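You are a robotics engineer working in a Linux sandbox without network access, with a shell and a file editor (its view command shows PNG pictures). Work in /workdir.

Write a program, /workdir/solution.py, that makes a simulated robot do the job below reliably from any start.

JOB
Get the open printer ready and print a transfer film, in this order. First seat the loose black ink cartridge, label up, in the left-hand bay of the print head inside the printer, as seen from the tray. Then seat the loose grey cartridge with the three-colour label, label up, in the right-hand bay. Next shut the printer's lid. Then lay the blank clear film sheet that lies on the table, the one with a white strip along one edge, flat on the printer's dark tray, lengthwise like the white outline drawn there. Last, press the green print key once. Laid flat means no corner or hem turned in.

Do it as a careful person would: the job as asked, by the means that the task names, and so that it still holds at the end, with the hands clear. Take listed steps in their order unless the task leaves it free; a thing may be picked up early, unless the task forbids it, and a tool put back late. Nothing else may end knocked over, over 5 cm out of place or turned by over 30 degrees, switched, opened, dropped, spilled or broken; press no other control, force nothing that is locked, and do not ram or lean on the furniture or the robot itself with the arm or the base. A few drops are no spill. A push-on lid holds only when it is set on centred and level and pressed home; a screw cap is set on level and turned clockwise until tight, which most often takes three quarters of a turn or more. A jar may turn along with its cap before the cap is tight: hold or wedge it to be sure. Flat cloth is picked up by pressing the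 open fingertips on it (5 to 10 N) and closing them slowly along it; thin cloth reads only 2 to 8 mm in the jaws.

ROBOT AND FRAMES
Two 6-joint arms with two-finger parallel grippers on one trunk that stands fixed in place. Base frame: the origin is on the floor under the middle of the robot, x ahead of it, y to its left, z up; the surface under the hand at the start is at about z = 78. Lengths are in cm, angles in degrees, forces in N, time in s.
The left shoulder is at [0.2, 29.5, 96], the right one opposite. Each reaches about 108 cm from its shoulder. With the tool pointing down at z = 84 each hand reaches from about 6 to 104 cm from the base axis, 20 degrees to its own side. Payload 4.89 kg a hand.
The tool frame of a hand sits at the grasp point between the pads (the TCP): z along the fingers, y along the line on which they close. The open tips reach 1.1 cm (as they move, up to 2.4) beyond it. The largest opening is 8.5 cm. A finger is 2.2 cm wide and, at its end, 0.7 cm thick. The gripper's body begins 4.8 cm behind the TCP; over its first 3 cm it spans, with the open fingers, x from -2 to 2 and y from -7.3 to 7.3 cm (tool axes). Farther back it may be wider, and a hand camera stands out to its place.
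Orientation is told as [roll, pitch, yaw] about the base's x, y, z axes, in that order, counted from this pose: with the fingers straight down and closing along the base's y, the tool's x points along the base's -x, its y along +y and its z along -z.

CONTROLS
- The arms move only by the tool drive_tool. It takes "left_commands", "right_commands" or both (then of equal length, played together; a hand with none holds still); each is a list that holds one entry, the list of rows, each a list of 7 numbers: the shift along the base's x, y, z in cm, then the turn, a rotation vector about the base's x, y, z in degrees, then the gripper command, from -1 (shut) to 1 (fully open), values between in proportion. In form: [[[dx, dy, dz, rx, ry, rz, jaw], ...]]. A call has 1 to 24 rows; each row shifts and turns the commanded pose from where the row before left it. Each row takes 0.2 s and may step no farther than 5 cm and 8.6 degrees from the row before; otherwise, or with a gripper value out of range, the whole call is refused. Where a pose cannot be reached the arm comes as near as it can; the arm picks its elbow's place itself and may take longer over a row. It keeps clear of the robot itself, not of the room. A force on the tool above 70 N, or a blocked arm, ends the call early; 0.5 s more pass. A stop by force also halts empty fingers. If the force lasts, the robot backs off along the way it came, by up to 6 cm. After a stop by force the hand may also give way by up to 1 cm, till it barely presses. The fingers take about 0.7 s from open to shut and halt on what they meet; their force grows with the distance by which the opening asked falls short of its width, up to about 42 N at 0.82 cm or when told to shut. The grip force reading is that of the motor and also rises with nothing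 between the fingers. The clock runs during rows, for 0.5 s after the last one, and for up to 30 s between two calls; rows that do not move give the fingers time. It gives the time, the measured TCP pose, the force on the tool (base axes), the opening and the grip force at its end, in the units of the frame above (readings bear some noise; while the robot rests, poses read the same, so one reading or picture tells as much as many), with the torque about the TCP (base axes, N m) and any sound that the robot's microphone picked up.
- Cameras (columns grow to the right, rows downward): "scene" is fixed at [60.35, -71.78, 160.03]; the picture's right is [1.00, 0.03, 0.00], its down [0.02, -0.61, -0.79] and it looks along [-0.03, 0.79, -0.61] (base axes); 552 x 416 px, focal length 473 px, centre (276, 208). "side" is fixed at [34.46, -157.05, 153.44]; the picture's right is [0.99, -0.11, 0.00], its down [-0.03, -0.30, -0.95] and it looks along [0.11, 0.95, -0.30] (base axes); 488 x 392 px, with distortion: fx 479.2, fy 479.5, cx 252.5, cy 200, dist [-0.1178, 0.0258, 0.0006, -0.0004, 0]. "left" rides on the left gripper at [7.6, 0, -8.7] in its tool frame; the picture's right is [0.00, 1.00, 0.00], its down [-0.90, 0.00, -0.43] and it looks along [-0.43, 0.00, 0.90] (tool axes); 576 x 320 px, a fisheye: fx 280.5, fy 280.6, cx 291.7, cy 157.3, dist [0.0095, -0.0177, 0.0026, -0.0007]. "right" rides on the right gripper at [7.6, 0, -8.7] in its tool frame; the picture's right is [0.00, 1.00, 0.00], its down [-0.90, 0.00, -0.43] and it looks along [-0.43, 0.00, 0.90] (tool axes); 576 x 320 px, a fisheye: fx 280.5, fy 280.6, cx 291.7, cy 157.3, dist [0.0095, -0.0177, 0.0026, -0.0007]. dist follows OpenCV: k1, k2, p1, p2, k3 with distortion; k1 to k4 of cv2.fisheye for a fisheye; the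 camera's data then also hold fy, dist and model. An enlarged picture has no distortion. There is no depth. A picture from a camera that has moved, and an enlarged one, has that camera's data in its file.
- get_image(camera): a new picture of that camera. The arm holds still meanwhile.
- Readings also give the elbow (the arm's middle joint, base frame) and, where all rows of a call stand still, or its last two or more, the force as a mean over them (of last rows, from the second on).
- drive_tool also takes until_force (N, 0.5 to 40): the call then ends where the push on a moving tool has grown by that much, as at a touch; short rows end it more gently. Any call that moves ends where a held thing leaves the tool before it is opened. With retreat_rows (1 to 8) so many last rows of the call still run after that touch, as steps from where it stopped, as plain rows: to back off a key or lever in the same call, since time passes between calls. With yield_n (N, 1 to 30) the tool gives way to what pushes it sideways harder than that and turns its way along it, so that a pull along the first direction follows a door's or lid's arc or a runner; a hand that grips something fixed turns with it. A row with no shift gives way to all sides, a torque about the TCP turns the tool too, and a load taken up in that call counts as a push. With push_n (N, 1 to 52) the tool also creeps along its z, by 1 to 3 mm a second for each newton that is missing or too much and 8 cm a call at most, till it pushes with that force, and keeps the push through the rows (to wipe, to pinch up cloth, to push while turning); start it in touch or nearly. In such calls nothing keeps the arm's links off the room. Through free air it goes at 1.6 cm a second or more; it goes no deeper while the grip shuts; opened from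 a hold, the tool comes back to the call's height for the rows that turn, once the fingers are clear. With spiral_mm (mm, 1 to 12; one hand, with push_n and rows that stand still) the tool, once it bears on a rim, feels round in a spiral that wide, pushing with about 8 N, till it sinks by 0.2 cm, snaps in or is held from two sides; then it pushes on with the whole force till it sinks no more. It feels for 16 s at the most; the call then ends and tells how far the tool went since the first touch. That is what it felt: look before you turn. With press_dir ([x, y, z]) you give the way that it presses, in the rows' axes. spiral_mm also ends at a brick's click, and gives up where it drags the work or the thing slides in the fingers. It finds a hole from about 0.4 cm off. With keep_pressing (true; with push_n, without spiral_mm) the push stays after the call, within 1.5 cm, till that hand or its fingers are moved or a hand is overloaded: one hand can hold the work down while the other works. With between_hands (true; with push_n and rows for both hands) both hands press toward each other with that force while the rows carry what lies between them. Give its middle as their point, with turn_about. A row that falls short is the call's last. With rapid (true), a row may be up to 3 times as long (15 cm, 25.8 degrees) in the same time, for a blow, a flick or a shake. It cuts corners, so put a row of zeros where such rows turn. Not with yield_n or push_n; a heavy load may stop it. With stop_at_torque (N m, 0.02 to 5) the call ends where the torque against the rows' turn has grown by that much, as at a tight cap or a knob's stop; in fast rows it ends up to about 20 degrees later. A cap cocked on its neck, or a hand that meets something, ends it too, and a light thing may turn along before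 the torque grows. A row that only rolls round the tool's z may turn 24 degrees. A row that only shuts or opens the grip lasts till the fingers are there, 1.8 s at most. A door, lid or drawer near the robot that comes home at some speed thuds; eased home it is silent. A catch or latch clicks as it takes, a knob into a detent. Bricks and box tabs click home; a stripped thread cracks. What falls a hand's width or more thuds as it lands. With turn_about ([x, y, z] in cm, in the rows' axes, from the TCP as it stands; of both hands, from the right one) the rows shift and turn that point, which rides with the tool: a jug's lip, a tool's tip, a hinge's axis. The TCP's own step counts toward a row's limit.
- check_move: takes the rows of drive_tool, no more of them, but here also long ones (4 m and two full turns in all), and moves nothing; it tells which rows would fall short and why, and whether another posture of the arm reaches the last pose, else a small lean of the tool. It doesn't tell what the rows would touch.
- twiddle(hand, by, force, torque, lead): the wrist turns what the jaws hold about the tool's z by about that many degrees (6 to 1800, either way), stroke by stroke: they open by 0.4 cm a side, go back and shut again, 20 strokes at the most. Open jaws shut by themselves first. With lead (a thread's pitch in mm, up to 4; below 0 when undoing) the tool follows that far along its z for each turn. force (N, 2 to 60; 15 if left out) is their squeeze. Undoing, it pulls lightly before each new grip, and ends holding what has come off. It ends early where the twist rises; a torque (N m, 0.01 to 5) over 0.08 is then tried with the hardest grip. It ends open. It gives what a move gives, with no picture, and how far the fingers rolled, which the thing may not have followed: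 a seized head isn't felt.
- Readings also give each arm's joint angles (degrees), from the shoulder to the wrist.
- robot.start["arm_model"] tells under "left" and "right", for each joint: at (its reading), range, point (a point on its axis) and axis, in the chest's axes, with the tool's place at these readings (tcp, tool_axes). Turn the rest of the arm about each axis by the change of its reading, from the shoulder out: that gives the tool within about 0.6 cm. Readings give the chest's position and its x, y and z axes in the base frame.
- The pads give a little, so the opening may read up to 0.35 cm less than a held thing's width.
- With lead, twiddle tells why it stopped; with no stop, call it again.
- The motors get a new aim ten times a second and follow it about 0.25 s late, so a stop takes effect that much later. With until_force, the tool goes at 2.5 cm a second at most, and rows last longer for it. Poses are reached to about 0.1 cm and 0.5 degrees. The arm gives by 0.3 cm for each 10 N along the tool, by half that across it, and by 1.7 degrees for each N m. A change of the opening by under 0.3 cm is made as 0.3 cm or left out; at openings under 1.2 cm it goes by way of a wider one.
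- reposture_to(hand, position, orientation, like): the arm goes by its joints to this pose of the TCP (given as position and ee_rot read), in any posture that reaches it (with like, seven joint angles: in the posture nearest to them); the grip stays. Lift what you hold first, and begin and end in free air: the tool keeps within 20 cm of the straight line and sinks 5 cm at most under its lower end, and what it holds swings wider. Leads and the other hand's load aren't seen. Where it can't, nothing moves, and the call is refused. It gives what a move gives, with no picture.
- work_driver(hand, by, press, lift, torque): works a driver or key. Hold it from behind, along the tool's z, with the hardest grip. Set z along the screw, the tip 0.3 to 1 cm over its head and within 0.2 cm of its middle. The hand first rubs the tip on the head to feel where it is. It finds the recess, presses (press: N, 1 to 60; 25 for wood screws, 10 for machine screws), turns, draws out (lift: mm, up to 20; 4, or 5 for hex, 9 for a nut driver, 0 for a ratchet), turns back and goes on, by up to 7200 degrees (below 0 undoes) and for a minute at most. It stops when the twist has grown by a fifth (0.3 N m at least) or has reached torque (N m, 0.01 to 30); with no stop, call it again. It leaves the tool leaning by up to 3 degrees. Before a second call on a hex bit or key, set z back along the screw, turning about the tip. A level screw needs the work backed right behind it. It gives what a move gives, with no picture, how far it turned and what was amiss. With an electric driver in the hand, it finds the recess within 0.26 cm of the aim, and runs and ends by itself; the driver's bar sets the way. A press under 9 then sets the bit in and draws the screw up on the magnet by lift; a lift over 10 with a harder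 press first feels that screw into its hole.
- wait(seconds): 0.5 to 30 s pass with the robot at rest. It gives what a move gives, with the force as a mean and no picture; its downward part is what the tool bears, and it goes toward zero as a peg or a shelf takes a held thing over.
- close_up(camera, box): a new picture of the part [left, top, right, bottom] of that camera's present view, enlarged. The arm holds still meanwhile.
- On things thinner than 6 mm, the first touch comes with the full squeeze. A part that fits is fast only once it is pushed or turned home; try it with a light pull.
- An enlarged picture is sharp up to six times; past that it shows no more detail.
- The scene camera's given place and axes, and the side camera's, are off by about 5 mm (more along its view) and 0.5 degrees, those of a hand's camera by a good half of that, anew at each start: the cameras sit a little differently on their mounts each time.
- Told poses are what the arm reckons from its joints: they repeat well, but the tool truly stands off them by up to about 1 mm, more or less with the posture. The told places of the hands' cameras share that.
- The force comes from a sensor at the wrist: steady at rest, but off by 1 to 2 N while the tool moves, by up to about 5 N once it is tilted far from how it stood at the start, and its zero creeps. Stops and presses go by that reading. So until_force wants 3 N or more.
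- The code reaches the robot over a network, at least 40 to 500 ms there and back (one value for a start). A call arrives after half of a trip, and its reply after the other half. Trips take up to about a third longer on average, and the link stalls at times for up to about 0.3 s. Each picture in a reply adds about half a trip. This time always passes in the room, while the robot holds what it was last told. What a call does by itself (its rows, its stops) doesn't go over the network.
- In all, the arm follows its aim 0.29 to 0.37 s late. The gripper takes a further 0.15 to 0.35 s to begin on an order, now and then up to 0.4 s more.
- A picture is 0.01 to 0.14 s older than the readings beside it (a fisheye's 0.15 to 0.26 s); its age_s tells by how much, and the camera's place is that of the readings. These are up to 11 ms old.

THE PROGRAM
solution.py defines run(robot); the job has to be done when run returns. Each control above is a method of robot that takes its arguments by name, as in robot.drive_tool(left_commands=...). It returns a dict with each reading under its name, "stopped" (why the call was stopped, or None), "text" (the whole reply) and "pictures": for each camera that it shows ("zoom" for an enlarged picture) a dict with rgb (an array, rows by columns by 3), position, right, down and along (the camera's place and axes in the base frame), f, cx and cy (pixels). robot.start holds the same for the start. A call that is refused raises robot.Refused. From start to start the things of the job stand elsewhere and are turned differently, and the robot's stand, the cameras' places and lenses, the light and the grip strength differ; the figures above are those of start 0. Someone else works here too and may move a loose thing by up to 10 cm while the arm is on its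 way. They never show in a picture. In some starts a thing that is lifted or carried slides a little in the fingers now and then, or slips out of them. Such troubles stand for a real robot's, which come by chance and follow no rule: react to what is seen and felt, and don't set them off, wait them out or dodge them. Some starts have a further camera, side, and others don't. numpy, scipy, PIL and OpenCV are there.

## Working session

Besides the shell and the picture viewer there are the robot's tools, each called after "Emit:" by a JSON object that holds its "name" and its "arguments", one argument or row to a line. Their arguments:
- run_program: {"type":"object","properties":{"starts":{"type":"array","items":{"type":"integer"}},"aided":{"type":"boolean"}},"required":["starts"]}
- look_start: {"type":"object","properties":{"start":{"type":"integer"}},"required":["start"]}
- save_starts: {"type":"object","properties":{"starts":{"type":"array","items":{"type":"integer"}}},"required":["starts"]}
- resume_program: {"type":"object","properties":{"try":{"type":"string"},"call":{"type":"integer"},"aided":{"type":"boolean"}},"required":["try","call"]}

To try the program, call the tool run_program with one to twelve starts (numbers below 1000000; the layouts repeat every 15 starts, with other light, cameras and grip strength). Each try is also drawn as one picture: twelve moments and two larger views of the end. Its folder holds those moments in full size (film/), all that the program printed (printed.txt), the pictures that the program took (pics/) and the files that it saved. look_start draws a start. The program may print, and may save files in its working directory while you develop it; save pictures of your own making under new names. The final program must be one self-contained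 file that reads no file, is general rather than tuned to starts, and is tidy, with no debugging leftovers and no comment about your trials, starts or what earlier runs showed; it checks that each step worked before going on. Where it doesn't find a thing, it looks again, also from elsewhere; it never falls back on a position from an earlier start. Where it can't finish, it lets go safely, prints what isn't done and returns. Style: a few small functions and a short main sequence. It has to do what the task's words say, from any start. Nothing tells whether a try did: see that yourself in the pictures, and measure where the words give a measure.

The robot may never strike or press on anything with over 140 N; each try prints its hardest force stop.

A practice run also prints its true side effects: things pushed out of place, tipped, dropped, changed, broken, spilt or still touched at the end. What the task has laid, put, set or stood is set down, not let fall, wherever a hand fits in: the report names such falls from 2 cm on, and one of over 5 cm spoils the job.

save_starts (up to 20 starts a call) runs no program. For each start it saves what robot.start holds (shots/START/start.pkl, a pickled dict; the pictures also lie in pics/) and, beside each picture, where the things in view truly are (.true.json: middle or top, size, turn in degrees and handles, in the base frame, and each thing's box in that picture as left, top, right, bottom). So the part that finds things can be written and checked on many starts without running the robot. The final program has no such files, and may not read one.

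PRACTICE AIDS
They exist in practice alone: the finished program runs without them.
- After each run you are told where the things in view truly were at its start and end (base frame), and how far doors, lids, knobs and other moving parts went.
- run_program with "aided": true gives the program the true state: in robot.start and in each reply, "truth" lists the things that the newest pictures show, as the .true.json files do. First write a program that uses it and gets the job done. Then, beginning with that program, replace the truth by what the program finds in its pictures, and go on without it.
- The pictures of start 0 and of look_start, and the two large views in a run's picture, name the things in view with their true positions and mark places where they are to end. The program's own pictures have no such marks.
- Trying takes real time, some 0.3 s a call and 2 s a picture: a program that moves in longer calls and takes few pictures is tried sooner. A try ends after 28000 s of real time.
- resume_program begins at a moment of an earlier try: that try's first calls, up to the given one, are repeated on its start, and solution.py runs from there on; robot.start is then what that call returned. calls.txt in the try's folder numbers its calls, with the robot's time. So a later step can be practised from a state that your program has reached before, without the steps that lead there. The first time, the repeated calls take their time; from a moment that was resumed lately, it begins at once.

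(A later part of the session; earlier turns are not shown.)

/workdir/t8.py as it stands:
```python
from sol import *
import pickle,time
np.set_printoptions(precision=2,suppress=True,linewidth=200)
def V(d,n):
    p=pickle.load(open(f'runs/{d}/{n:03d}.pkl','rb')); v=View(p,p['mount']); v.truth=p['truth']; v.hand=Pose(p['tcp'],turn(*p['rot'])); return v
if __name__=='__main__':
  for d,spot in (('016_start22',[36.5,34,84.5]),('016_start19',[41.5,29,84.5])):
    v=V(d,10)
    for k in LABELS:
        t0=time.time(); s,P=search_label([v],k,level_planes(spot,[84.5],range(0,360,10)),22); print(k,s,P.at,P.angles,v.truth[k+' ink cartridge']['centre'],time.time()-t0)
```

```bash
cd /workdir && sed -n 400,800p sol.py; cat dbg.py; cat d3.py; cat mk3.sh
```

```text
    heights = np.array([TABLE, CANVAS, DECK, BAY_FLOOR, BAY_RIM]) + CARTRIDGE[2]
    score, label = search_label(views, kind, level_planes(near, heights, range(0, 360, 10)), reach)
    label, _, share = fit(views, LABEL_WIRE, label, "x y z yaw")
    return label if score > 0.55 and share > 0.7 else None


def find_fallen(views, job, near, reach):
    """The pose of the top face of a cartridge that lies near this point and its size as it lies, or None."""
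    offsets, found = grid((reach + 3, reach + 3), 0.2), []
    for size, support in product(FALLEN_SIZES, (TABLE, CANVAS, DECK, BAY_RIM)):
        for plane in level_planes(near, [support + size[2]], range(0, 180, 10)):
            points = plane(offsets)
            possible = (abs(job.ground(points) + 0.8 - support) < 1) & (np.linalg.norm(offsets, axis=-1) < reach)
            if possible.any():
                scores = plain_face_scores(views, points, size[:2]) * possible
                found.append((scores.max(), plane.moved(*offsets.reshape(-1, 3)[scores.argmax()]), size))
    for score, face, size in sorted(found, key=lambda match: -match[0]):
        if score > 0.3 and not any(find_standing(views, kind, face.at, 3) for kind in LABELS):
            return face, size
    return None


def find_cartridge(hand, job, kind):
    """Look where the cartridge last was, then farther and farther off. Give the pose of its label or,
    if it has fallen over, that of its top face together with its size as it lies."""
    last = job.last.get(kind, job.printer([-28, 28, 0]))
    spots = [job.printer([x, y, 0]) for x in (-30, -8, 14) for y in (-16, 6, 28) if x < 0 or y < 20]
    for spot in [last, *sorted(spots, key=lambda spot: np.linalg.norm(spot - last))]:
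        views = look_round(hand, np.array([*spot[:2], TABLE + 6]), 40)
        label = find_standing(views, kind, spot, 19)
        if label and (label := find_standing(look_round(hand, label.at, 26), kind, label.at, 2)):
            return label, None
        fallen = kind in job.last and find_fallen(views, job, spot, 17)
        if fallen and (fallen := find_fallen(look_round(hand, fallen[0].at, 26), job, fallen[0].at, 2)):
            return fallen
    job.last[kind] = last
    raise Mishap(f"the {kind} cartridge was not found")


def take(hand, hold, width, play=0.5):
    """Come down on a cartridge with open fingers and grip it."""
    hand.go(hold.raised(np.clip(hand.pose.at[2] - hold.at[2], 4, 12)), gap=width + play + 1.3)
    hand.go(hold.raised(4))
    hand.touch(hold)
    require(hand.pose.at[2] < hold.at[2] + 1, "the fingers met something on their way down")
    hand.grip(0)
    if abs(hand.read("width") - width) > play:
        hand.grip(width + play + 1.3)
        raise Mishap("the fingers did not close on the cartridge")


def set_down(hand, pose):
    """Lower the held cartridge until it rests, about at this pose of the hand, and let it go."""
    hand.go(pose.raised(3), step=1.5)
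    hand.touch(pose.raised(-1.5))
    hand.grip(hand.read("width") + 2)
    hand.go(hand.pose.raised(10), step=1.5)


def transfer(hand, lift, goal):
    hand.go(hand.pose.raised(lift), step=0.5, until_force=15)
    hand.go(Pose([*goal.at[:2], hand.pose.at[2]], goal.rot), step=1.5)
    set_down(hand, goal)


def fetch(hand, job, face, height):
    """Bring a cartridge that lies by the printer's wall, where the hand has no room to turn, onto the open tray."""
    hold = Pose(face.at, job.printer.rot * turn(pitch=-lean(face.at)))
    take(hand, hold, 5, play=2.7)
    transfer(hand, job.lift(face([0, 0, -height])), Pose(job.printer([-6, 3, height]), hold.rot))


def stand_up(hand, job, face, length, width, height):
    """Lay a fallen cartridge across the tray, grip it there at a slant and turn its label end up."""
    face = face.moved(yaw=0 if abs(wrap(face.angles[2] - bearing(face.at))) < 90 else 180)
    take(hand, face, width)
    near_end = face.moved(0.1 - length / 2, 0, -height / 2, pitch=-90)
    colours = hand.look().sample(near_end(grid((height / 2 - 1.1, width / 2 - 0.9), 0.1)))
    label_is_near = np.log(colours + 12).std((0, 1)).max() > 0.3
    laid = job.printer.moved(-8, 3, height, yaw=90)
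    transfer(hand, job.lift(face([0, 0, -height])), laid.moved(yaw=180 if label_is_near else 0))
    slant = laid.moved(x=length / 2 - 1.2, pitch=55)
    take(hand, slant, width)
    hand.go(slant.raised(length), step=1.5)
    upright = slant.raised(length - 1.2 - height).moved(pitch=-90)
    hand.go(upright.raised(4), step=1.5)
    set_down(hand, upright)


def grasp(hand, kind, label, tilt):
    """Take a standing cartridge by its sides, near the top; give its label's pose in the hand."""
    hold = Pose([0, 0, -1.4], turn(pitch=-tilt)).moved(z=1.1)
    hand.go((label * hold).raised(12), gap=6)
    for aside in (0, 5, -5):
        view = hand.look((label * hold).raised(6).moved(y=aside))
        score, seen = search_label([view], kind, [label], 1)
        if score > 0.7:
            break
    require(score > 0.55, f"the {kind} cartridge is no longer where it was")
    label, _, _ = fit([view], LABEL_WIRE, seen, "x y yaw")
    take(hand, label * hold, CARTRIDGE[1])
    return hold.inverse()


def in_hand(hand, kind, held):
    """See how the cartridge sits between the fingers now."""
    require(abs(hand.read("width") - CARTRIDGE[1]) < 0.5, f"the {kind} cartridge is not in the hand")
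    view = hand.look()
    planes = [(hand.pose * held).raised(-slide) for slide in np.arange(0, 2, 0.3)]
    _, label = search([view], LABELS[kind], planes, 0.6)
    label, _, share = fit([view], HELD_WIRE, label, "x y z pitch", (8, 4, 2))
    return hand.pose.inverse() * label if share > 0.55 else held


def carry_to_bay(hand, job, kind, label):
    """Take the cartridge low over the tray and over the printer's wall, watching it in the fingers, and
    lower it into its bay. Where it meets the rim, feel for the way in."""
    seat, printer = job.seats[kind], job.printer
    held = grasp(hand, kind, label, lean(seat.at))
    start, bay = printer.inverse()([label.at, seat.at])
    stops = ((-10, 5, 10), (11, bay[1] - 2, 10), (11, bay[1] - 2, 17.5))
    for stop in (label.raised(job.lift(label([0, 0, -CARTRIDGE[2]]))),
                 *(printer.moved(*stop) for stop in stops if stop[0] > start[0]), seat.raised(9.2), seat.raised(4.2)):
        held = in_hand(hand, kind, held)
        hand.go(stop * held.inverse(), step=2)
    home = seat * in_hand(hand, kind, held).inverse()
    hand.go(home.raised(4), step=0.5, until_force=6)
    hand.touch(home.raised(-0.8), force=6)
    if hand.pose.at[2] > home.at[2] + 1.5 and hand.read("width") > 1:
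        hand.grip(0, 0, 0, push_n=8, spiral_mm=5, press_dir=[0, 0, -1])
    require(hand.pose.at[2] < home.at[2] + 1.5, f"the {kind} cartridge did not go into its bay")
    hand.grip(4.2)
    hand.go(hand.pose.raised(4.5), step=1.5)
    hand.grip(8.5)


def is_seated(hand, job, kind):
    score, _ = search_label([look_into(hand, job.seats[kind])], kind, [job.seats[kind]], 0.4)
    return score > 0.65


def seat_cartridge(hand, job, kind):
    for _ in range(5):
        top, fallen_size = find_cartridge(hand, job, kind)
        try:
            if fallen_size and job.printer.inverse()(top.at)[0] > 6:
                fetch(hand, job, top, fallen_size[2])
            elif fallen_size:
                stand_up(hand, job, top, *fallen_size)
            elif np.linalg.norm(top.at - job.seats[kind].at) > 0.6:
                carry_to_bay(hand, job, kind, top)
        finally:
            job.last[kind] = hand.pose.at
        if not fallen_size and is_seated(hand, job, kind):
            return hand.go(job.clear())
    raise Mishap(f"the {kind} cartridge does not sit in its bay")


# ---------------------------------------------------------------- the lid

def shut_lid(hand, job):
    """Tip the open lid forward with the shut fingers, then ease it home by its tab and feel that it is down."""
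    def on_lid(angle, y, out, off, pitch):
        """The hand with the lid open by this angle: out from the hinge and off the lid's top face."""
        at = job.printer.moved(30.8, y, 11.5, pitch=angle)([-out, 0, off])
        return Pose(at, job.printer.rot * turn(pitch=pitch))

    def behind_rim(angle, clearance=0.0):
        return on_lid(angle, 12, 15.8, 0, 0.7 * (105 - angle) - 55).moved(x=1.1 + clearance, z=0.3)

    def at_tab(angle, clearance=0.0):
        return on_lid(angle, 0, 17.9 + clearance, -0.85, max(angle - 90, -72)).moved(yaw=-90)

    hand.go(job.printer.moved(10, 12, 34, pitch=-55), gap=0)
    hand.go(job.printer.moved(32, 12, 33.5, pitch=-55))
    hand.go(behind_rim(105, 1.5), step=2)
    for angle in range(105, 44, -10):
        hand.go(behind_rim(angle), step=0.8)
    hand.go(hand.pose.raised(5))
    hand.go(Pose(job.printer([8, 5, 31]), at_tab(45).rot), gap=6)
    hand.go(at_tab(45, 5))
    hand.go(at_tab(45), step=1, until_force=5)
    hand.grip(1.6)
    for angle, step in ((35, 0.4), (25, 0.4), (15, 0.4), (8, 0.4), (1, 0.1)):
        hand.touch(at_tab(angle), force=8, step=step)
    hand.grip(3.5)
    hand.go(at_tab(5, 4))
    hand.go(job.printer.moved(5, 0, 25, pitch=-25), gap=0)
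    hand.go(job.printer.moved(18, 4, 20, pitch=-25))
    felt = hand.touch(job.printer.moved(18, 4, 13, pitch=-25))
    require(felt and hand.pose.at[2] < job.printer.at[2] + 14.6, "the lid is not shut")
    hand.go(hand.pose.raised(5))
    hand.go(job.clear(), gap=8.5)


# ---------------------------------------------------------------- the film

STRIP_OFFSET = 14.35
FILM_CORNERS = [(x, y, 0) for x in (-10.5, 10.5) for y in (-14.85, 14.85)]


def search_strip(view, centre, reach):
    """Find a band as long as the film's strip that is whiter than the ground on both its sides."""
    points = grid((reach + 13, reach + 13), 0.25)
    found = []
    for plane in level_planes(centre, centre[2:], range(0, 180, 2)):
        white = view.sample(plane(points)).min(-1)
        ground = np.maximum(np.roll(white, 4, 1), np.roll(white, -4, 1))
        band = np.clip((cv2.erode(white, np.ones((1, 3))) - ground) / 60, 0, 1)
        scores = 2 * cv2.blur(band, (1, 85)) - 101 / 85 * cv2.blur(band, (1, 101))
        _, score, _, (column, row) = cv2.minMaxLoc(scores[52:-52, 52:-52])
        found.append((score, plane.moved(*points[row + 52, column + 52])))
    return max(found, key=lambda match: match[0])


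def see_strip(hand, job, spot):
    """Look for the strip from above this spot; give its pose or None."""
    spot = job.on_ground(spot)
    view = hand.look(vantage(spot, 38))
    score, strip = search_strip(view, spot, 20)
    strip, _, share = fit([view], STRIP_WIRE, strip, "x y yaw")
    return strip if score > 0.5 and share > 0.5 else None


def find_film(hand, job, guess):
    """The pose of the film's middle, with y toward its strip. Only the strip shows, so of its two
    sides the sheet is taken to lie on the one nearer the guess."""
    for x, y in ((0, 0), (-12, 8), (12, -8), (0, -2 * STRIP_OFFSET)):
        spot = guess([x, STRIP_OFFSET + y, 0])
        strip = see_strip(hand, job, spot)
        if strip and np.linalg.norm(strip.at[:2] - spot[:2]) > 4:
            strip = see_strip(hand, job, strip.at)
        if strip:
            sides = [strip.moved(yaw=yaw).moved(y=-STRIP_OFFSET) for yaw in (0, 180)]
            return min(sides, key=lambda film: np.linalg.norm(film.at - guess.at))
    raise Mishap("the film was not found")


def press_on(hand, spot):
    """Set the open fingertips down on the film."""
    hand.go(spot.raised(15), gap=8.4)
    hand.go(spot.raised(3))
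    require(hand.touch(spot, force=4, step=0.3), "the fingertips found nothing under them")


def carry_film(hand, film, goal):
    """Pinch the film up into a loop, carry it to the goal and let it spread there."""
    press_on(hand, film)
    _, _, share = fit([hand.look()], STRIP_WIRE, film.moved(y=STRIP_OFFSET), "x y yaw", (12, 4))
    require(share > 0.4, "the film is no longer where it was")
    hand.grip(8.4, 8.4, push_n=5)
    hand.grip(*np.linspace(8.4, 3.5, 10), push_n=5)
    hand.go(hand.pose.raised(18), step=1.2)
    hand.go(goal.raised(17), step=1.4)
    for height in (14, 11, 8, 5, 2.7):
        hand.go(goal.raised(height), step=1)
    hand.grip(*np.linspace(3.5, 8.4, 10), 8.4, 8.4)
    hand.go(goal.raised(8), step=0.6)


def slide_film(hand, job, film, goal, x):
    """Slide the film to the goal with the fingertips set on it at this x of the printer."""
    spot = Pose(job.on_ground(job.printer([x, job.printer.inverse()(film.at)[1], 0])), job.printer.rot)
    press_on(hand, spot)
    hand.grip(8.4, 8.4, push_n=4)
    end = goal * film.inverse() * spot
    hand.toward(end.raised(hand.pose.at[2] - end.at[2]), 0.3, push_n=4)
    hand.go(hand.pose.raised(6), step=1)


def lay_film(hand, job):
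    """Carry the film over from the table and nudge it onto the outline. If it hangs over the printer's
    front edge, it is first slid onto the side that bears its middle."""
    goal, table = job.printer.moved(yaw=-90), job.printer.moved(-32, 0, -TRAY_HEIGHT)
    for tolerance in (0.5, 0.5, 0.5, 0.5, 0.8, 1.2):
        film = find_film(hand, job, job.last.get("film", table))
        if np.abs(film(FILM_CORNERS) - goal(FILM_CORNERS))[:, :2].max() < tolerance:
            return
        x = job.printer.inverse()(film.at)[0]
        if job.ground(film(FILM_CORNERS)).max() == TABLE:
            try:
                carry_film(hand, film, goal)
            finally:
                job.last["film"] = hand.pose
        else:
            end, x = (goal, max(x, -11)) if x > -16 else (table, min(x, -23))
            slide_film(hand, job, film, end, x)
            job.last["film"] = end
    raise Mishap("the film does not lie on the outline")


# ---------------------------------------------------------------- the print key

def tray_is_out(hand, job):
    view = hand.look(vantage(job.printer([-12, 0, 0]), 34))
    front = wire([(-14.8, 10.45, 0), (-14.8, -10.45, 0)], THIN_LINE, 1.0)
    return fit([view], front, job.printer, "x", (3, 2))[2] > 0.5


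def press_print(hand, job):
    def greenness(key):
        red, green, blue = view.sample(key(grid((0.8, 0.8), 0.1))).mean((0, 1))
        return green - (red + blue) / 2

    keys = [job.printer.moved(x, -17.3, 2) for x in (-13.5, -6.5, 0.5)]
    view = hand.look(vantage(keys[1].at, 24))
    key = max(keys, key=greenness)
    hand.go(key.raised(8), gap=0)
    hand.go(key.raised(3.3))
    hand.grip(0)
    hand.touch(key.raised(1.5), force=7, step=0.15)
    clicked = "click" in hand.now["text"]
    hand.go(key.raised(10))
    hand.grip(8.5)
    hand.robot.wait(seconds=3)
    require(clicked or not tray_is_out(hand, job), "the key did not go down")


def await_print(hand, job):
    """Watch the tray run into the printer and come out again."""
    require(not tray_is_out(hand, job), "the printer did not start")
    for _ in range(12):
        hand.robot.wait(seconds=5)
        if tray_is_out(hand, job):
            return
    raise Mishap("the tray did not come out again")


# ---------------------------------------------------------------- the job

def back_off(hand, job):
    """Put down whatever cartridge is in the hand, on the tray, and take the open hand clear."""
    hand.toward(Pose([*hand.pose.at[:2], max(hand.pose.at[2] + 3, TABLE + 23)], hand.pose.rot), 2)
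    if hand.gap == 0 and hand.read("width") > 1:
        spot = Pose(job.printer([-8, 3, 0]), turn(0, hand.read("ee_rot")[1], 0))
        hand.toward(spot.raised(20), 2)
        hand.toward(spot.raised(10), 2)
        hand.touch(spot)
        hand.grip(8.5)
        hand.toward(spot.raised(20), 2)
    hand.grip(8.5)
    if job.printer:
        hand.toward(job.clear(), 4)


def persist(hand, job, step, tries, *arguments):
    for _ in range(tries):
        try:
            step(hand, job, *arguments)
            return True
        except (Mishap, hand.robot.Refused) as mishap:
            print(f"{step.__name__}: {mishap}")
            back_off(hand, job)
    return False


STEPS = (("find the printer", find_printer, 2),
         ("find the bays", find_bays, 2),
         ("seat the black cartridge", seat_cartridge, 6, "black"),
         ("seat the colour cartridge", seat_cartridge, 6, "colour"),
         ("shut the lid", shut_lid, 2),
         ("lay the film on the tray", lay_film, 6),
         ("press the print key", press_print, 2),
         ("see the print through", await_print, 1))


def run(robot):
    Hand(robot, "right").toward(Pose([25, -45, 122]), 4)
    hand, job = Hand(robot, "left"), Job()
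    for index, (_, *step) in enumerate(STEPS):
        if not persist(hand, job, *step):
            print("Not done:", ", ".join(name for name, *_ in STEPS[index:]))
            return
    print("The film is printed.")


# ======== debugging wrapper
import builtins, pickle, sys, time
np.set_printoptions(precision=2, suppress=True, linewidth=200)
def log(*a):
    with open('log.txt', 'a') as f: builtins.print(*a, file=f)
def print(*a):
    log("!!", *a)
def things(r):
    t = r.get('truth', [])
    return {x['name']: x for x in (t if isinstance(t, list) else t.get('things', []))}
def who():
    f = sys._getframe(2); out = []
    while f and f.f_code.co_name not in ('persist', 'run'):
        if not f.f_code.co_name.startswith(('<', '_')): out.append(f.f_code.co_name)
        f = f.f_back
    return '/'.join(out[::-1])
_drive, _look, _fit, _search = Hand.drive, Hand.look, fit, search
def _d(self, moves, gaps, **o):
    r = _drive(self, moves, gaps, **o); L = self.now; k = self.side
    log(who(), 't', L['t'], L[k + '_position'], L[k + '_ee_rot'], 'F', L[k + '_ft_force'], 'w', L[k + '_width'], 'j7', L[k + '_joint angles'][6], (L['stopped'] or '')[:130],
        *[l for l in L['text'].split('\n') if not l.startswith(('left', 'right', 'chest', 't:', 'stopped', 'truth'))])
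    return r
N = [0]; TRUTH = {}
def _l(self, pose=None):
    v = _look(self, pose); t = things(LAST[0]); TRUTH.update(t); N[0] += 1
    pickle.dump(dict(v.lens, truth=t, tcp=self.pose.at, rot=self.read('ee_rot'), mount=self.mount, who=who()), open('%03d.pkl' % N[0], 'wb'))
    log('  PIC', N[0], who(), *[(k[:6], x.get('centre'), x.get('yaw'), x.get('tilt')) for k, x in t.items() if 'ink c' in k or 'blank' in k])
    return v
def _f(views, pieces, pose, free, *a, **k):
    r = _fit(views, pieces, pose, free, *a, **k); log('  fit', who(), r[0].at, r[0].angles, 'share %.2f' % r[2], r[1] if k else ''); return r
def _s(views, pattern, planes, *a, **k):
    t0 = time.time(); r = _search(views, pattern, planes, *a, **k); log('  search', who(), '%.2f' % r[0], r[1].at, r[1].angles, '%.1fs' % (time.time() - t0)); return r
Hand.drive, Hand.look, fit, search = _d, _l, _f, _s
_ss = search_strip
def search_strip(*a):
    r = _ss(*a); log('  strip', '%.2f' % r[0], r[1].at, r[1].angles); return r

LAST = [None]; _run = run
class Spy:
    def __init__(s, robot): s.r = robot
    def __getattr__(s, n): return getattr(s.r, n)
    def get_image(s, **k): LAST[0] = s.r.get_image(**k); return LAST[0]
def run(robot): _run(Spy(robot))

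DROP = [None]
_go = Hand.go
def _g(self, goal, step=4.0, gap=None, **o):
    if step == 1.4 and DROP[0] is not None:
        f, DROP[0] = DROP[0], None
        a, b = self.pose, goal
        _go(self, Pose(a.at + f * (b.at - a.at), turn(*(a.angles + f * wrap(b.angles - a.angles)))), step)
        self.grip(8.5); log('DROP', f)
        f = min(1, f + RNG[0].uniform(0.1, 0.3))
        _go(self, Pose(a.at + f * (b.at - a.at), turn(*(a.angles + f * wrap(b.angles - a.angles)))), step)
        raise Mishap('dropped')
    return _go(self, goal, step, gap, **o)
Hand.go = _g; RNG = [None]
def run(robot):
    robot = Spy(robot)
    Hand(robot, "right").toward(Pose([25, -45, 122]), 4)
    hand, job = Hand(robot, "left"), Job()
    find_printer(hand, job)
    rng = RNG[0] = np.random.default_rng(int(robot.start['left_position'][0] * 1000))
    for f in rng.permutation([0.2, 0.45, 0.6, 0.8]) + rng.uniform(-0.08, 0.08, 4):
        DROP[0] = f; job.last.pop('film', None)
        ok = persist(hand, job, lay_film, 5)
        log('RESULT', round(f, 2), ok, TRUTH['blank film'].get('own_corners'), TRUTH['blank film'].get('lies_open'))
        if not ok: return
        try: carry_film(hand, job.printer.moved(yaw=-90), job.printer.moved(-32, 0, -3.5))
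        except Mishap as m: log('RESULT back', m); return
cat /workdir/sol.py /workdir/dbg.py $1 > /workdir/solution.py
```

```bash
cd /workdir && grep -n "" runs/022_start35/log.txt | awk -F: '{print}' | sed -n '/DROP 0.39/,/RESULT 0.39/p' | cut -c1-250; cat m1.py
```

```text
117:DROP 0.39024957938557353
118:lay_film/carry_film/go/toward t 220.2 [56.16, 3.73, 98.38] [-0.3, 0.1, -52.9] F [-0.9, -0.1, -0.3] w 8.53 j7 -27.9 
119:!! lay_film: dropped
120:back_off/toward t 221.5 [56.15, 3.73, 101.46] [-0.2, 0.0, -52.9] F [-0.7, -0.1, -0.6] w 8.53 j7 -27.8 
121:back_off/grip t 222.6 [56.15, 3.73, 101.41] [-0.2, 0.0, -52.9] F [-0.7, -0.3, -0.7] w 8.53 j7 -27.8 
122:back_off/toward t 225.0 [60.5, 9.11, 103.5] [-0.3, 0.2, 0.3] F [-0.7, -0.2, -0.1] w 8.53 j7 19.1 
123:lay_film/find_film/see_strip/look/toward t 226.7 [70.75, 12.28, 110.67] [0.4, 9.8, -0.1] F [-0.9, -0.8, -0.4] w 8.53 j7 12.9 
124:  PIC 19 lay_film/find_film/see_strip ('black ', [45.5, 27.0, 80.9], 20.0, 0) ('colour', [28.6, 19.4, 80.9], -105.0, 0) ('blank ', [44.5, 4.1, 79.3], None, None)
125:  strip 0.46 [87.11 16.89 81.5 ] [ 0.  0. 90.]
126:  fit lay_film/find_film/see_strip [87.16 16.46 81.5 ] [ 0.    0.   89.95] share 0.73 
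127:lay_film/find_film/see_strip/look/toward t 230.8 [69.95, 26.85, 107.19] [-0.3, 10.0, -0.2] F [-0.7, -1.2, 0.0] w 8.53 j7 1.2 
128:  PIC 20 lay_film/find_film/see_strip ('black ', [45.5, 27.0, 80.9], 20.0, 0) ('colour', [28.6, 19.4, 80.9], -105.0, 0) ('blank ', [44.5, 4.1, 79.3], None, None)
129:  strip 0.46 [86.57 24.05 78.  ] [  0.   0. 170.]
130:  fit lay_film/find_film/see_strip [86.62 23.95 78.  ] [  0.     0.   174.21] share 0.52 
131:lay_film/find_film/see_strip/look/toward t 235.7 [66.61, -2.07, 110.74] [0.5, 0.2, 0.0] F [-0.4, 0.5, 0.1] w 8.53 j7 25.9 
132:  PIC 21 lay_film/find_film/see_strip ('black ', [45.5, 27.0, 80.9], 20.0, 0) ('colour', [28.6, 19.4, 80.9], -105.0, 0) ('blank ', [44.5, 4.1, 79.3], None, None)
133:  strip 0.44 [87.96 -6.01 81.5 ] [ 0.  0. 90.]
134:  fit lay_film/find_film/see_strip [87.97 -6.05 81.5 ] [ 0.    0.   91.18] share 0.52 
135:lay_film/find_film/see_strip/look/toward t 240.1 [47.86, -4.96, 107.2] [-0.3, 10.0, 0.0] F [-0.1, -0.8, -0.4] w 8.53 j7 33.3 
136:  PIC 22 lay_film/find_film/see_strip ('black ', [45.5, 27.0, 80.9], 20.0, 0) ('colour', [28.6, 19.4, 80.9], -105.0, 0) ('blank ', [44.5, 4.1, 79.3], None, None)
137:  strip 0.20 [46.54  4.06 78.  ] [ 0.  0. 96.]
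138:  fit lay_film/find_film/see_strip [46.61  4.2  78.  ] [ 0.    0.   96.49] share 0.57 
139:!! lay_film: the film was not found
140:back_off/toward t 243.7 [47.92, -4.96, 110.2] [-0.4, 10.1, 0.0] F [-0.4, -0.3, -0.7] w 8.53 j7 33.2 
141:back_off/grip t 244.8 [47.92, -4.96, 110.18] [-0.4, 10.1, 0.0] F [-0.3, -0.5, -0.6] w 8.53 j7 33.2 
142:back_off/toward t 246.6 [60.44, 9.14, 103.55] [0.1, 0.1, 0.4] F [-0.9, -0.2, -0.5] w 8.53 j7 19.3 
143:lay_film/find_film/see_strip/look/toward t 248.2 [70.8, 12.34, 110.64] [0.1, 9.4, 0.0] F [-0.6, -0.5, -0.7] w 8.53 j7 12.8 
144:  PIC 23 lay_film/find_film/see_strip ('black ', [45.5, 27.0, 80.9], 20.0, 0) ('colour', [28.6, 19.4, 80.9], -105.0, 0) ('blank ', [44.5, 4.1, 79.3], None, None)
145:  strip 0.55 [87.11 18.39 81.5 ] [ 0.  0. 90.]
146:  fit lay_film/find_film/see_strip [87.23 18.45 81.5 ] [ 0.    0.   89.48] share 0.80 
147:lay_film/find_film/see_strip/look/toward t 252.1 [80.25, 18.45, 110.08] [0.1, -9.4, 0.0] F [-0.4, 0.3, -0.1] w 8.53 j7 8.0 
148:  PIC 24 lay_film/find_film/see_strip ('black ', [45.5, 27.0, 80.9], 20.0, 0) ('colour', [28.6, 19.4, 80.9], -105.0, 0) ('blank ', [44.5, 4.1, 79.3], None, None)
149:  strip 0.61 [98.98 -1.55 81.5 ] [ 0.  0. 90.]
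150:  fit lay_film/find_film/see_strip [98.99 -1.47 81.5 ] [ 0.    0.   90.18] share 0.98 
151:lay_film/slide_film/press_on/go/toward t 256.8 [84.27, -0.58, 97.06] [-0.4, -0.8, 0.1] F [-0.3, 0.2, -0.1] w 8.53 j7 20.0 
152:lay_film/slide_film/press_on/go/toward t 258.8 [84.6, -1.18, 90.48] [0.1, -1.4, 0.1] F [-1.3, 0.4, 6.2] w 8.24 j7 20.4 stopped in row 4 (left hand): the force on the tool passed its limit at 96 N (the readings are from after the stop); the comman
153:!! lay_film: the hand was stopped: stopped in row 4 (left hand): the force on the tool passed its limit at 96 N (the readings are from after the stop); the commanded pose is now the measured one
154:back_off/toward t 260.4 [84.49, -1.12, 96.37] [0.3, -1.7, 0.1] F [-0.6, -0.1, 0.2] w 8.45 j7 20.5  stops so far: 1, the hardest at 96 N
155:back_off/grip t 261.4 [84.48, -1.11, 96.38] [0.3, -1.7, 0.1] F [-0.7, 0.1, 0.0] w 8.45 j7 20.5  stops so far: 1, the hardest at 96 N
156:back_off/toward t 263.9 [60.45, 9.13, 103.59] [-0.1, -0.3, 0.1] F [-0.8, -0.2, 0.1] w 8.45 j7 19.0  stops so far: 1, the hardest at 96 N
157:lay_film/find_film/see_strip/look/toward t 265.7 [70.81, 12.39, 110.62] [0.1, 10.3, 0.1] F [-0.5, -0.5, -0.5] w 8.4 j7 12.9  stops so far: 1, the hardest at 96 N
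158:  PIC 25 lay_film/find_film/see_strip ('black ', [45.5, 27.0, 80.9], 20.0, 0) ('colour', [28.6, 19.4, 80.9], -105.0, 0) ('blank ', [44.5, 4.1, 79.3], None, None)
159:  strip 0.58 [87.11 17.39 81.5 ] [ 0.  0. 90.]
160:  fit lay_film/find_film/see_strip [87.16 17.39 81.5 ] [ 0.    0.   89.83] share 0.82 
161:lay_film/find_film/see_strip/look/toward t 269.5 [80.2, 17.46, 110.04] [-0.1, -9.4, 0.0] F [-0.7, 0.5, 0.0] w 8.45 j7 8.8  stops so far: 1, the hardest at 96 N
162:  PIC 26 lay_film/find_film/see_strip ('black ', [45.5, 27.0, 80.9], 20.0, 0) ('colour', [28.6, 19.4, 80.9], -105.0, 0) ('blank ', [44.5, 4.1, 79.3], None, None)
163:  strip 0.42 [87.91 14.89 81.5 ] [ 0.  0. 90.]
164:  fit lay_film/find_film/see_strip [87.99 15.36 81.5 ] [ 0.    0.   89.96] share 0.93 
165:lay_film/find_film/see_strip/look/toward t 273.6 [69.96, 26.69, 107.2] [-0.4, 9.3, 0.0] F [-0.4, -0.4, 0.0] w 8.45 j7 1.5  stops so far: 1, the hardest at 96 N
166:  PIC 27 lay_film/find_film/see_strip ('black ', [45.5, 27.0, 80.9], 20.0, 0) ('colour', [28.6, 19.4, 80.9], -105.0, 0) ('blank ', [44.5, 4.1, 79.3], None, None)
167:  strip 0.52 [86.55 24.   78.  ] [  0.   0. 172.]
168:  fit lay_film/find_film/see_strip [86.77 23.9  78.  ] [  0.     0.   175.46] share 0.52 
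169:lay_film/find_film/see_strip/look/toward t 277.7 [82.37, 23.94, 106.98] [0.2, -4.7, 0.1] F [-0.7, 0.4, -0.6] w 8.45 j7 3.7  stops so far: 1, the hardest at 96 N
170:  PIC 28 lay_film/find_film/see_strip ('black ', [45.5, 27.0, 80.9], 20.0, 0) ('colour', [28.6, 19.4, 80.9], -105.0, 0) ('blank ', [44.5, 4.1, 79.3], None, None)
171:  strip 0.53 [88.77 12.65 78.  ] [ 0.  0. 90.]
172:  fit lay_film/find_film/see_strip [88.92 12.41 78.  ] [ 0.   0.  89.6] share 0.98 
173:lay_film/slide_film/press_on/go/toward t 282.0 [74.53, 12.43, 96.53] [0.2, 0.2, -0.1] F [-0.5, -0.1, -0.1] w 8.45 j7 13.0  stops so far: 1, the hardest at 96 N
174:lay_film/slide_film/press_on/go/toward t 283.8 [74.6, 12.54, 84.5] [-0.1, -0.2, -0.1] F [-0.8, -0.4, 0.2] w 8.45 j7 12.8  stops so far: 1, the hardest at 96 N
175:lay_film/slide_film/press_on/touch/toward t 286.4 [74.64, 12.53, 82.66] [-0.3, -0.2, -0.1] F [-0.7, 0.4, 1.0] w 8.45 j7 12.8 stopped in row 9 (left hand): the force on the tool changed by as much as was asked; the commanded pose now lies on the r
176:lay_film/slide_film/grip t 287.6 [74.64, 12.5, 82.62] [-0.4, -0.2, -0.1] F [-0.9, 0.0, 3.3] w 8.48 j7 12.7  stops so far: 1, the hardest at 96 N
177:lay_film/slide_film/toward t 291.1 [74.07, 12.44, 82.73] [-0.6, -0.6, 0.1] F [-1.3, 6.1, 1.4] w 8.19 j7 13.0 stopped in row 13 (left hand): the force on the tool passed its limit at 75 N (the readings are from after the stop); the commande stops 
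178:lay_film/slide_film/go/toward t 293.4 [73.94, 12.36, 88.79] [-0.6, -0.7, 0.0] F [-0.6, 0.0, -0.4] w 8.53 j7 13.0  stops so far: 2, the hardest at 96 N
179:lay_film/find_film/see_strip/look/toward t 295.4 [75.85, 4.1, 110.03] [0.3, -9.9, -0.1] F [-0.5, 0.6, -0.3] w 8.53 j7 19.6  stops so far: 2, the hardest at 96 N
180:  PIC 29 lay_film/find_film/see_strip ('black ', [45.5, 27.0, 80.9], 20.0, 0) ('colour', [28.6, 19.4, 80.9], -105.0, 0) ('blank ', [44.4, 4.1, 79.3], None, None)
181:  strip 0.70 [99.55 -5.39 81.5 ] [ 0.  0. 90.]
182:  fit lay_film/find_film/see_strip [99.66 -5.22 81.5 ] [ 0.    0.   89.87] share 0.98 
183:lay_film/find_film/see_strip/look/toward t 299.3 [83.35, -5.25, 105.89] [0.0, -29.9, 0.3] F [-0.1, 1.9, 0.4] w 8.53 j7 23.5  stops so far: 2, the hardest at 96 N
184:  PIC 30 lay_film/find_film/see_strip ('black ', [45.5, 27.0, 80.9], 20.0, 0) ('colour', [28.6, 19.4, 80.9], -105.0, 0) ('blank ', [44.4, 4.1, 79.3], None, None)
185:  strip 0.51 [100.16 -11.72  81.5 ] [ 0.  0. 90.]
186:  fit lay_film/find_film/see_strip [96.21 31.26 81.5 ] [ 0.    0.   87.15] share 0.43 
187:lay_film/find_film/see_strip/look/toward t 304.7 [81.41, 16.05, 109.31] [-0.2, -14.9, -0.1] F [-0.7, 0.4, 0.3] w 8.53 j7 9.6  stops so far: 2, the hardest at 96 N
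188:  PIC 31 lay_film/find_film/see_strip ('black ', [45.5, 27.0, 80.9], 20.0, 0) ('colour', [28.6, 19.4, 80.9], -105.0, 0) ('blank ', [44.4, 4.1, 79.3], None, None)
189:  strip 0.46 [99.04 -3.88 81.5 ] [ 0.  0. 90.]
190:  fit lay_film/find_film/see_strip [99.09 -3.96 81.5 ] [ 0.    0.   89.83] share 0.98 
191:lay_film/find_film/see_strip/look/toward t 310.1 [70.37, -7.71, 110.47] [-0.1, -5.1, 0.0] F [-0.9, 0.1, -0.3] w 8.53 j7 28.8  stops so far: 2, the hardest at 96 N
192:  PIC 32 lay_film/find_film/see_strip ('black ', [45.5, 27.0, 80.9], 20.0, 0) ('colour', [28.6, 19.4, 80.9], -105.0, 0) ('blank ', [44.4, 4.1, 79.3], None, None)
193:  strip 0.41 [ 90.95 -18.92  81.5 ] [  0.   0. 162.]
194:  fit lay_film/find_film/see_strip [ 91.01 -18.75  81.5 ] [  0.     0.   161.62] share 0.39 
195:lay_film/find_film/see_strip/look/toward t 314.3 [57.3, 4.02, 110.72] [-0.1, 10.0, 0.0] F [-0.3, -0.5, -0.4] w 8.53 j7 22.6  stops so far: 2, the hardest at 96 N
196:  PIC 33 lay_film/find_film/see_strip ('black ', [45.5, 27.0, 80.9], 20.0, 0) ('colour', [28.6, 19.4, 80.9], -105.0, 0) ('blank ', [44.4, 4.1, 79.3], None, None)
197:  strip 0.88 [51.4  16.79 81.5 ] [  0.   0. 162.]
198:  fit lay_film/find_film/see_strip [51.41 16.62 81.5 ] [  0.     0.   161.15] share 0.77 
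199:lay_film/find_film/see_strip/look/toward t 318.3 [54.7, 16.69, 107.2] [-0.1, 10.0, 0.0] F [-0.6, -0.8, 0.0] w 8.53 j7 12.1  stops so far: 2, the hardest at 96 N
200:  PIC 34 lay_film/find_film/see_strip ('black ', [45.5, 27.0, 80.9], 20.0, 0) ('colour', [28.6, 19.4, 80.9], -105.0, 0) ('blank ', [44.4, 4.1, 79.3], None, None)
201:  strip 0.97 [50.74 16.95 78.  ] [  0.   0. 154.]
202:  fit lay_film/find_film/see_strip [50.33 17.19 78.  ] [  0.    0.  154.6] share 0.84 
203:lay_film/slide_film/press_on/go/toward t 322.9 [44.22, 4.25, 92.97] [0.5, 0.1, 0.1] F [0.0, 0.1, 0.2] w 8.53 j7 30.5  stops so far: 2, the hardest at 96 N
204:lay_film/slide_film/press_on/go/toward t 325.2 [44.15, 4.18, 81.04] [-0.2, -0.2, 0.1] F [-0.4, -0.3, 0.4] w 8.53 j7 30.4  stops so far: 2, the hardest at 96 N
205:lay_film/slide_film/press_on/touch/toward t 327.6 [44.15, 4.11, 79.33] [0.0, -0.1, 0.1] F [-0.9, 0.5, 4.1] w 8.19 j7 30.5 stopped in row 9 (left hand): the force on the tool changed by as much as was asked; the commanded pose now lies on the row'
206:lay_film/slide_film/grip t 328.8 [44.13, 4.12, 79.28] [0.0, -0.1, 0.1] F [-1.1, 0.2, 3.1] w 8.45 j7 30.5  stops so far: 2, the hardest at 96 N
207:lay_film/slide_film/toward t 336.3 [36.65, 4.08, 79.23] [-0.2, 0.0, 25.4] F [1.0, 0.2, 5.1] w 8.48 j7 60.4  stops so far: 2, the hardest at 96 N
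208:lay_film/slide_film/go/toward t 338.5 [36.58, 4.12, 85.06] [-0.1, 0.1, 25.4] F [-1.0, 0.1, -0.5] w 8.4 j7 60.4  stops so far: 2, the hardest at 96 N
209:lay_film/find_film/see_strip/look/toward t 340.8 [39.67, 18.48, 107.26] [-0.1, 9.7, 0.3] F [-0.7, -1.1, -0.4] w 8.4 j7 14.4  stops so far: 2, the hardest at 96 N
210:  PIC 35 lay_film/find_film/see_strip ('black ', [45.5, 27.0, 80.9], 20.0, 0) ('colour', [28.4, 20.3, 80.9], -93.0, 0) ('blank ', [37.2, 4.3, 78.0], None, None)
211:  strip 0.85 [36.67 18.68 78.  ] [0. 0. 4.]
212:  fit lay_film/find_film/see_strip [36.57 18.66 78.  ] [0.   0.   2.33] share 0.98 
213:lay_film/carry_film/press_on/go/toward t 345.2 [37.06, 4.3, 92.89] [-0.1, 0.3, 1.9] F [-0.7, 0.7, 0.4] w 8.4 j7 36.3  stops so far: 2, the hardest at 96 N
214:lay_film/carry_film/press_on/go/toward t 346.6 [37.19, 4.34, 81.13] [-0.1, -0.1, 2.4] F [-0.8, -0.1, 0.4] w 8.4 j7 36.8  stops so far: 2, the hardest at 96 N
215:lay_film/carry_film/press_on/touch/toward t 349.0 [37.22, 4.33, 79.26] [-0.1, -0.1, 2.4] F [-0.7, 0.1, 1.3] w 8.4 j7 36.9 stopped in row 9 (left hand): the force on the tool changed by as much as was asked; the commanded pose now lies on the row'
216:  PIC 36 lay_film/carry_film ('black ', [45.5, 27.0, 80.9], 20.0, 0) ('colour', [28.4, 20.3, 80.9], -93.0, 0) ('blank ', [37.2, 4.3, 78.0], None, None)
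217:  fit lay_film/carry_film [36.52 18.76 78.  ] [0.   0.   1.74] share 0.66 
218:lay_film/carry_film/grip t 351.9 [37.23, 4.32, 79.23] [-0.1, -0.2, 2.4] F [-1.4, 0.4, 5.4] w 8.45 j7 36.9  stops so far: 2, the hardest at 96 N
219:lay_film/carry_film/grip t 355.1 [37.31, 4.3, 80.43] [-0.1, -0.1, 2.4] F [-0.9, 1.9, 7.9] w 3.48 j7 36.8  stops so far: 2, the hardest at 96 N
220:lay_film/carry_film/go/toward t 359.1 [37.23, 4.32, 98.02] [0.2, 0.1, 2.4] F [-0.8, -0.2, -0.4] w 3.41 j7 36.9  stops so far: 2, the hardest at 96 N
221:lay_film/carry_film/go/toward t 364.5 [68.48, 4.06, 98.48] [-0.3, -0.1, -89.8] F [-0.8, -0.3, -0.2] w 3.41 j7 -69.2  stops so far: 2, the hardest at 96 N
222:lay_film/carry_film/go/toward t 365.9 [68.47, 4.16, 95.57] [0.2, 0.1, -90.3] F [-0.7, -0.2, 0.6] w 3.41 j7 -69.6  stops so far: 2, the hardest at 96 N
223:lay_film/carry_film/go/toward t 367.5 [68.5, 4.08, 92.47] [0.2, 0.1, -89.8] F [-0.8, 0.1, 0.4] w 3.41 j7 -69.0  stops so far: 2, the hardest at 96 N
224:lay_film/carry_film/go/toward t 369.0 [68.42, 4.06, 89.5] [-0.3, 0.0, -89.8] F [-0.8, -0.3, 0.4] w 3.41 j7 -69.1  stops so far: 2, the hardest at 96 N
225:lay_film/carry_film/go/toward t 370.4 [68.43, 4.07, 86.52] [0.1, -0.3, -90.2] F [-0.3, -0.1, 0.8] w 3.41 j7 -69.5  stops so far: 2, the hardest at 96 N
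226:lay_film/carry_film/go/toward t 371.9 [68.49, 4.09, 84.21] [0.0, -0.2, -89.7] F [-0.5, 0.0, 1.2] w 3.41 j7 -69.1  stops so far: 2, the hardest at 96 N
227:lay_film/carry_film/grip t 375.5 [68.47, 4.08, 84.16] [-0.1, 0.1, -89.7] F [-1.2, -0.6, 0.1] w 8.4 j7 -69.0  stops so far: 2, the hardest at 96 N
228:lay_film/carry_film/go/toward t 378.1 [68.47, 4.09, 89.47] [-0.1, 0.1, -90.2] F [-1.0, -0.3, -0.8] w 8.4 j7 -69.5  stops so far: 2, the hardest at 96 N
229:lay_film/find_film/see_strip/look/toward t 381.9 [75.85, 4.12, 110.05] [0.2, -10.0, 0.1] F [-1.1, 0.4, -0.3] w 8.4 j7 19.7  stops so far: 2, the hardest at 96 N
230:  PIC 37 lay_film/find_film/see_strip ('black ', [45.5, 27.0, 80.9], 20.0, 0) ('colour', [28.4, 20.3, 80.9], -93.0, 0) ('blank ', [68.7, 4.0, 81.5], None, None)
231:  strip 1.00 [83.07  4.29 81.5 ] [ 0.  0. 90.]
232:  fit lay_film/find_film/see_strip [82.98  4.26 81.5 ] [ 0.    0.   90.63] share 1.00 
233:RESULT 0.39 True [[53.9, -6.7, 81.5], [53.7, 14.3, 81.5], [83.4, 14.6, 81.5], [83.6, -6.4, 81.5]] 1.0
from t8 import *
import sys
def mont(items,out,cols=3,scale=1.0):
    ims=[]
    for d,n in items:
        v=V(d,n); im=v.image.astype(np.uint8).copy()
        im=cv2.resize(im,None,fx=scale,fy=scale,interpolation=cv2.INTER_CUBIC)
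        cv2.putText(im,f'{d[-7:]} {n}',(5,15),0,0.5,(255,255,0),1)
        ims.append(im)
    while len(ims)%cols: ims.append(ims[0]*0)
    M=np.vstack([np.hstack(ims[i:i+cols]) for i in range(0,len(ims),cols)])
    cv2.imwrite(out,M[...,::-1])
if __name__=='__main__':
    d=sys.argv[1]
    mont([(d,int(n)) for n in sys.argv[2:]],'m.png')
```

```bash
cd /workdir && tail -25 runs/022_start34/log.txt | cut -c1-250; echo; tail -12 runs/022_start35/log.txt | cut -c1-250; echo;  tail -12 runs/022_start37/log.txt | cut -c1-250; ls runs/022_start34/*.png runs/022_start34/film
```

```text
lay_film/find_film/see_strip/look/toward t 417.2 [75.7, -0.87, 110.02] [0.1, -10.1, 0.0] F [-0.2, 0.6, 0.4] w 8.47 j7 23.1 
  PIC 28 lay_film/find_film/see_strip ('black ', [49.0, 25.0, 80.9], -90.0, 0) ('colour', [47.3, 43.7, 80.9], 173.0, 0) ('blank ', [68.0, -1.0, 81.5], None, None)
  strip 1.00 [82.18 -1.16 81.47] [ 0.  0. 88.]
  fit lay_film/find_film/see_strip [82.13 -1.11 81.47] [ 0.    0.   88.92] share 1.00 
lay_film/slide_film/press_on/go/toward t 421.8 [67.78, -0.9, 96.55] [-0.2, -0.1, 0.0] F [-0.3, 0.4, 0.5] w 8.47 j7 24.5 
lay_film/slide_film/press_on/go/toward t 423.6 [67.79, -0.84, 84.42] [0.4, 0.2, 0.0] F [-0.5, 0.1, 0.9] w 8.47 j7 24.6 
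lay_film/slide_film/press_on/touch/toward t 426.2 [67.89, -0.84, 82.69] [0.1, 0.0, 0.1] F [-0.4, 1.0, 4.4] w 8.21 j7 24.5 stopped in row 9 (left hand): the force on the tool changed by as much as was asked; the commanded pose now lies on the row's li
lay_film/slide_film/grip t 427.6 [67.84, -0.88, 82.61] [0.1, 0.0, 0.1] F [-0.9, 0.8, 4.4] w 8.45 j7 24.6 
lay_film/slide_film/toward t 428.9 [68.28, -0.92, 82.61] [0.1, 0.0, 0.5] F [-1.8, 0.8, 5.2] w 8.47 j7 24.9 
lay_film/slide_film/go/toward t 431.3 [68.34, -0.89, 88.46] [0.0, -0.1, 0.6] F [0.1, 0.6, 0.1] w 8.45 j7 24.9 
lay_film/find_film/see_strip/look/toward t 433.4 [75.73, -0.93, 109.97] [0.0, -9.8, 0.0] F [-0.5, 0.4, 0.2] w 8.45 j7 23.1 
  PIC 29 lay_film/find_film/see_strip ('black ', [49.0, 25.0, 80.9], -90.0, 0) ('colour', [47.3, 43.7, 80.9], 173.0, 0) ('blank ', [68.5, -1.1, 81.5], None, None)
  strip 1.00 [82.71 -1.18 81.47] [ 0.  0. 90.]
  fit lay_film/find_film/see_strip [82.64 -1.08 81.47] [ 0.   0.  89.6] share 1.00 
RESULT 0.46 True [[53.5, -11.5, 81.5], [53.7, 9.5, 81.5], [83.4, 9.3, 81.5], [83.2, -11.7, 81.5]] 1.0
carry_film/press_on/go/toward t 440.2 [68.45, -0.9, 96.5] [-0.3, -0.1, -89.9] F [0.1, 0.7, 0.7] w 8.45 j7 -65.6 
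carry_film/press_on/go/toward t 441.9 [68.34, -0.92, 84.4] [0.0, 0.0, -90.3] F [0.0, 0.4, 0.6] w 8.45 j7 -65.9 
carry_film/press_on/touch/toward t 444.5 [68.37, -0.92, 82.6] [0.0, 0.0, -89.8] F [-0.1, 0.7, 1.6] w 8.45 j7 -65.4 stopped in row 8 (left hand): the force on the tool changed by as much as was asked; the commanded pose now lies on the row's line
  PIC 30 carry_film ('black ', [49.0, 25.0, 80.9], -90.0, 0) ('colour', [47.3, 43.7, 80.9], 173.0, 0) ('blank ', [68.4, -1.1, 81.5], None, None)
  fit carry_film [82.72 -0.88 81.47] [  0.     0.   -90.88] share 0.55 
carry_film/grip t 447.8 [68.38, -0.92, 82.58] [-0.1, 0.0, -89.8] F [-0.4, 0.9, 4.7] w 8.45 j7 -65.5 
carry_film/grip t 452.3 [68.37, -1.02, 83.78] [0.1, 0.2, -89.8] F [-1.2, 0.7, 5.3] w 3.44 j7 -65.4 
carry_film/go/toward t 456.5 [68.32, -0.94, 101.45] [0.1, 0.2, -89.9] F [0.1, 0.5, -0.2] w 3.4 j7 -65.4 
carry_film/go/toward t 457.5 [67.28, -1.01, 101.21] [0.1, 0.2, -86.8] F [0.2, 0.7, 0.2] w 3.4 j7 -62.0 stopped in row 1 (left hand): the held thing left the tool; the commanded pose is now the measured one
RESULT back the hand was stopped: stopped in row 1 (left hand): the held thing left the tool; the commanded pose is now the measured one

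  fit carry_film [82.69  4.33 81.5 ] [  0.     0.   -89.27] share 0.59 
carry_film/grip t 604.4 [68.55, 4.06, 82.75] [0.1, 0.1, -89.9] F [-1.0, -0.1, 4.0] w 8.45 j7 -69.2  stops so far: 2, the hardest at 96 N
carry_film/grip t 607.9 [68.51, 4.01, 83.96] [0.2, -0.2, -90.0] F [-0.8, 0.1, 6.5] w 3.43 j7 -69.3  stops so far: 2, the hardest at 96 N
carry_film/go/toward t 611.9 [68.45, 4.09, 101.53] [0.1, -0.2, -90.0] F [-0.5, 0.0, -0.6] w 3.35 j7 -69.3  stops so far: 2, the hardest at 96 N
carry_film/go/toward t 617.5 [36.56, 3.99, 95.07] [0.1, 0.1, 0.1] F [-0.4, 0.0, -0.2] w 3.35 j7 35.3  stops so far: 2, the hardest at 96 N
carry_film/go/toward t 619.1 [36.4, 4.17, 92.0] [0.1, 0.2, 0.0] F [-0.9, -0.1, 0.2] w 3.35 j7 35.2  stops so far: 2, the hardest at 96 N
carry_film/go/toward t 620.5 [36.45, 4.03, 89.03] [-0.1, -0.3, 0.0] F [-0.6, 0.2, 0.4] w 3.35 j7 35.3  stops so far: 2, the hardest at 96 N
carry_film/go/toward t 622.1 [36.45, 4.04, 86.0] [-0.3, 0.1, 0.0] F [-0.6, 0.0, 0.2] w 3.35 j7 35.1  stops so far: 2, the hardest at 96 N
carry_film/go/toward t 623.6 [36.46, 4.11, 83.02] [0.2, 0.3, 0.0] F [-0.9, -0.1, 0.4] w 3.35 j7 35.2  stops so far: 2, the hardest at 96 N
carry_film/go/toward t 625.1 [36.49, 4.1, 80.64] [-0.1, -0.3, 0.0] F [-1.3, 0.1, 1.2] w 3.35 j7 35.3  stops so far: 2, the hardest at 96 N
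carry_film/grip t 630.3 [36.49, 4.1, 80.6] [-0.1, -0.3, 0.0] F [-1.0, 0.2, 0.7] w 8.45 j7 35.3  stops so far: 2, the hardest at 96 N
carry_film/go/toward t 633.1 [36.48, 4.08, 86.07] [0.1, 0.3, 0.4] F [-0.5, 0.2, -0.4] w 8.45 j7 35.6  stops so far: 2, the hardest at 96 N

  fit carry_film [77.9   4.29 81.46] [  0.     0.   -90.11] share 0.77 
carry_film/grip t 576.9 [63.49, 4.19, 82.75] [0.0, 0.1, -90.1] F [-0.6, 0.9, 7.7] w 8.53 j7 -67.9 
carry_film/grip t 581.7 [63.48, 4.2, 84.01] [0.1, -0.1, -89.7] F [-0.8, 0.6, 7.0] w 3.37 j7 -67.6 
carry_film/go/toward t 585.7 [63.39, 4.23, 101.64] [0.1, -0.1, -89.6] F [-0.4, 0.8, -1.3] w 3.33 j7 -67.5 
carry_film/go/toward t 591.3 [31.55, 4.22, 94.94] [-0.2, -0.1, -0.3] F [0.1, 0.2, -0.8] w 3.33 j7 38.5 
carry_film/go/toward t 592.7 [31.41, 4.09, 91.97] [-0.2, 0.0, 0.2] F [-0.4, 0.4, -0.7] w 3.33 j7 39.2 
carry_film/go/toward t 594.3 [31.38, 4.17, 89.03] [0.3, 0.1, 0.2] F [-0.7, 0.1, -0.2] w 3.33 j7 39.3 
carry_film/go/toward t 595.9 [31.45, 4.11, 85.9] [0.3, 0.1, 0.2] F [-0.2, 0.6, -0.2] w 3.33 j7 39.3 
carry_film/go/toward t 597.3 [31.46, 4.2, 82.98] [-0.2, 0.0, 0.2] F [0.2, 0.6, -0.4] w 3.33 j7 39.0 
carry_film/go/toward t 598.7 [31.5, 4.11, 80.69] [-0.2, 0.0, 0.2] F [-0.4, 0.2, 0.1] w 3.33 j7 39.1 
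carry_film/grip t 602.1 [31.49, 4.11, 80.72] [-0.2, 0.0, 0.2] F [-0.1, 0.3, -0.5] w 8.47 j7 39.1 
carry_film/go/toward t 604.7 [31.37, 4.12, 85.92] [0.2, 0.0, 0.2] F [-0.2, 0.4, -1.0] w 8.47 j7 39.3 
runs/022_start34/film.png

runs/022_start34/film:
00_0s.png
01_22s.png
02_49s.png
03_69s.png
04_96s.png
05_124s.png
06_162s.png
07_206s.png
08_259s.png
09_304s.png
10_380s.png
11_458s.png
```

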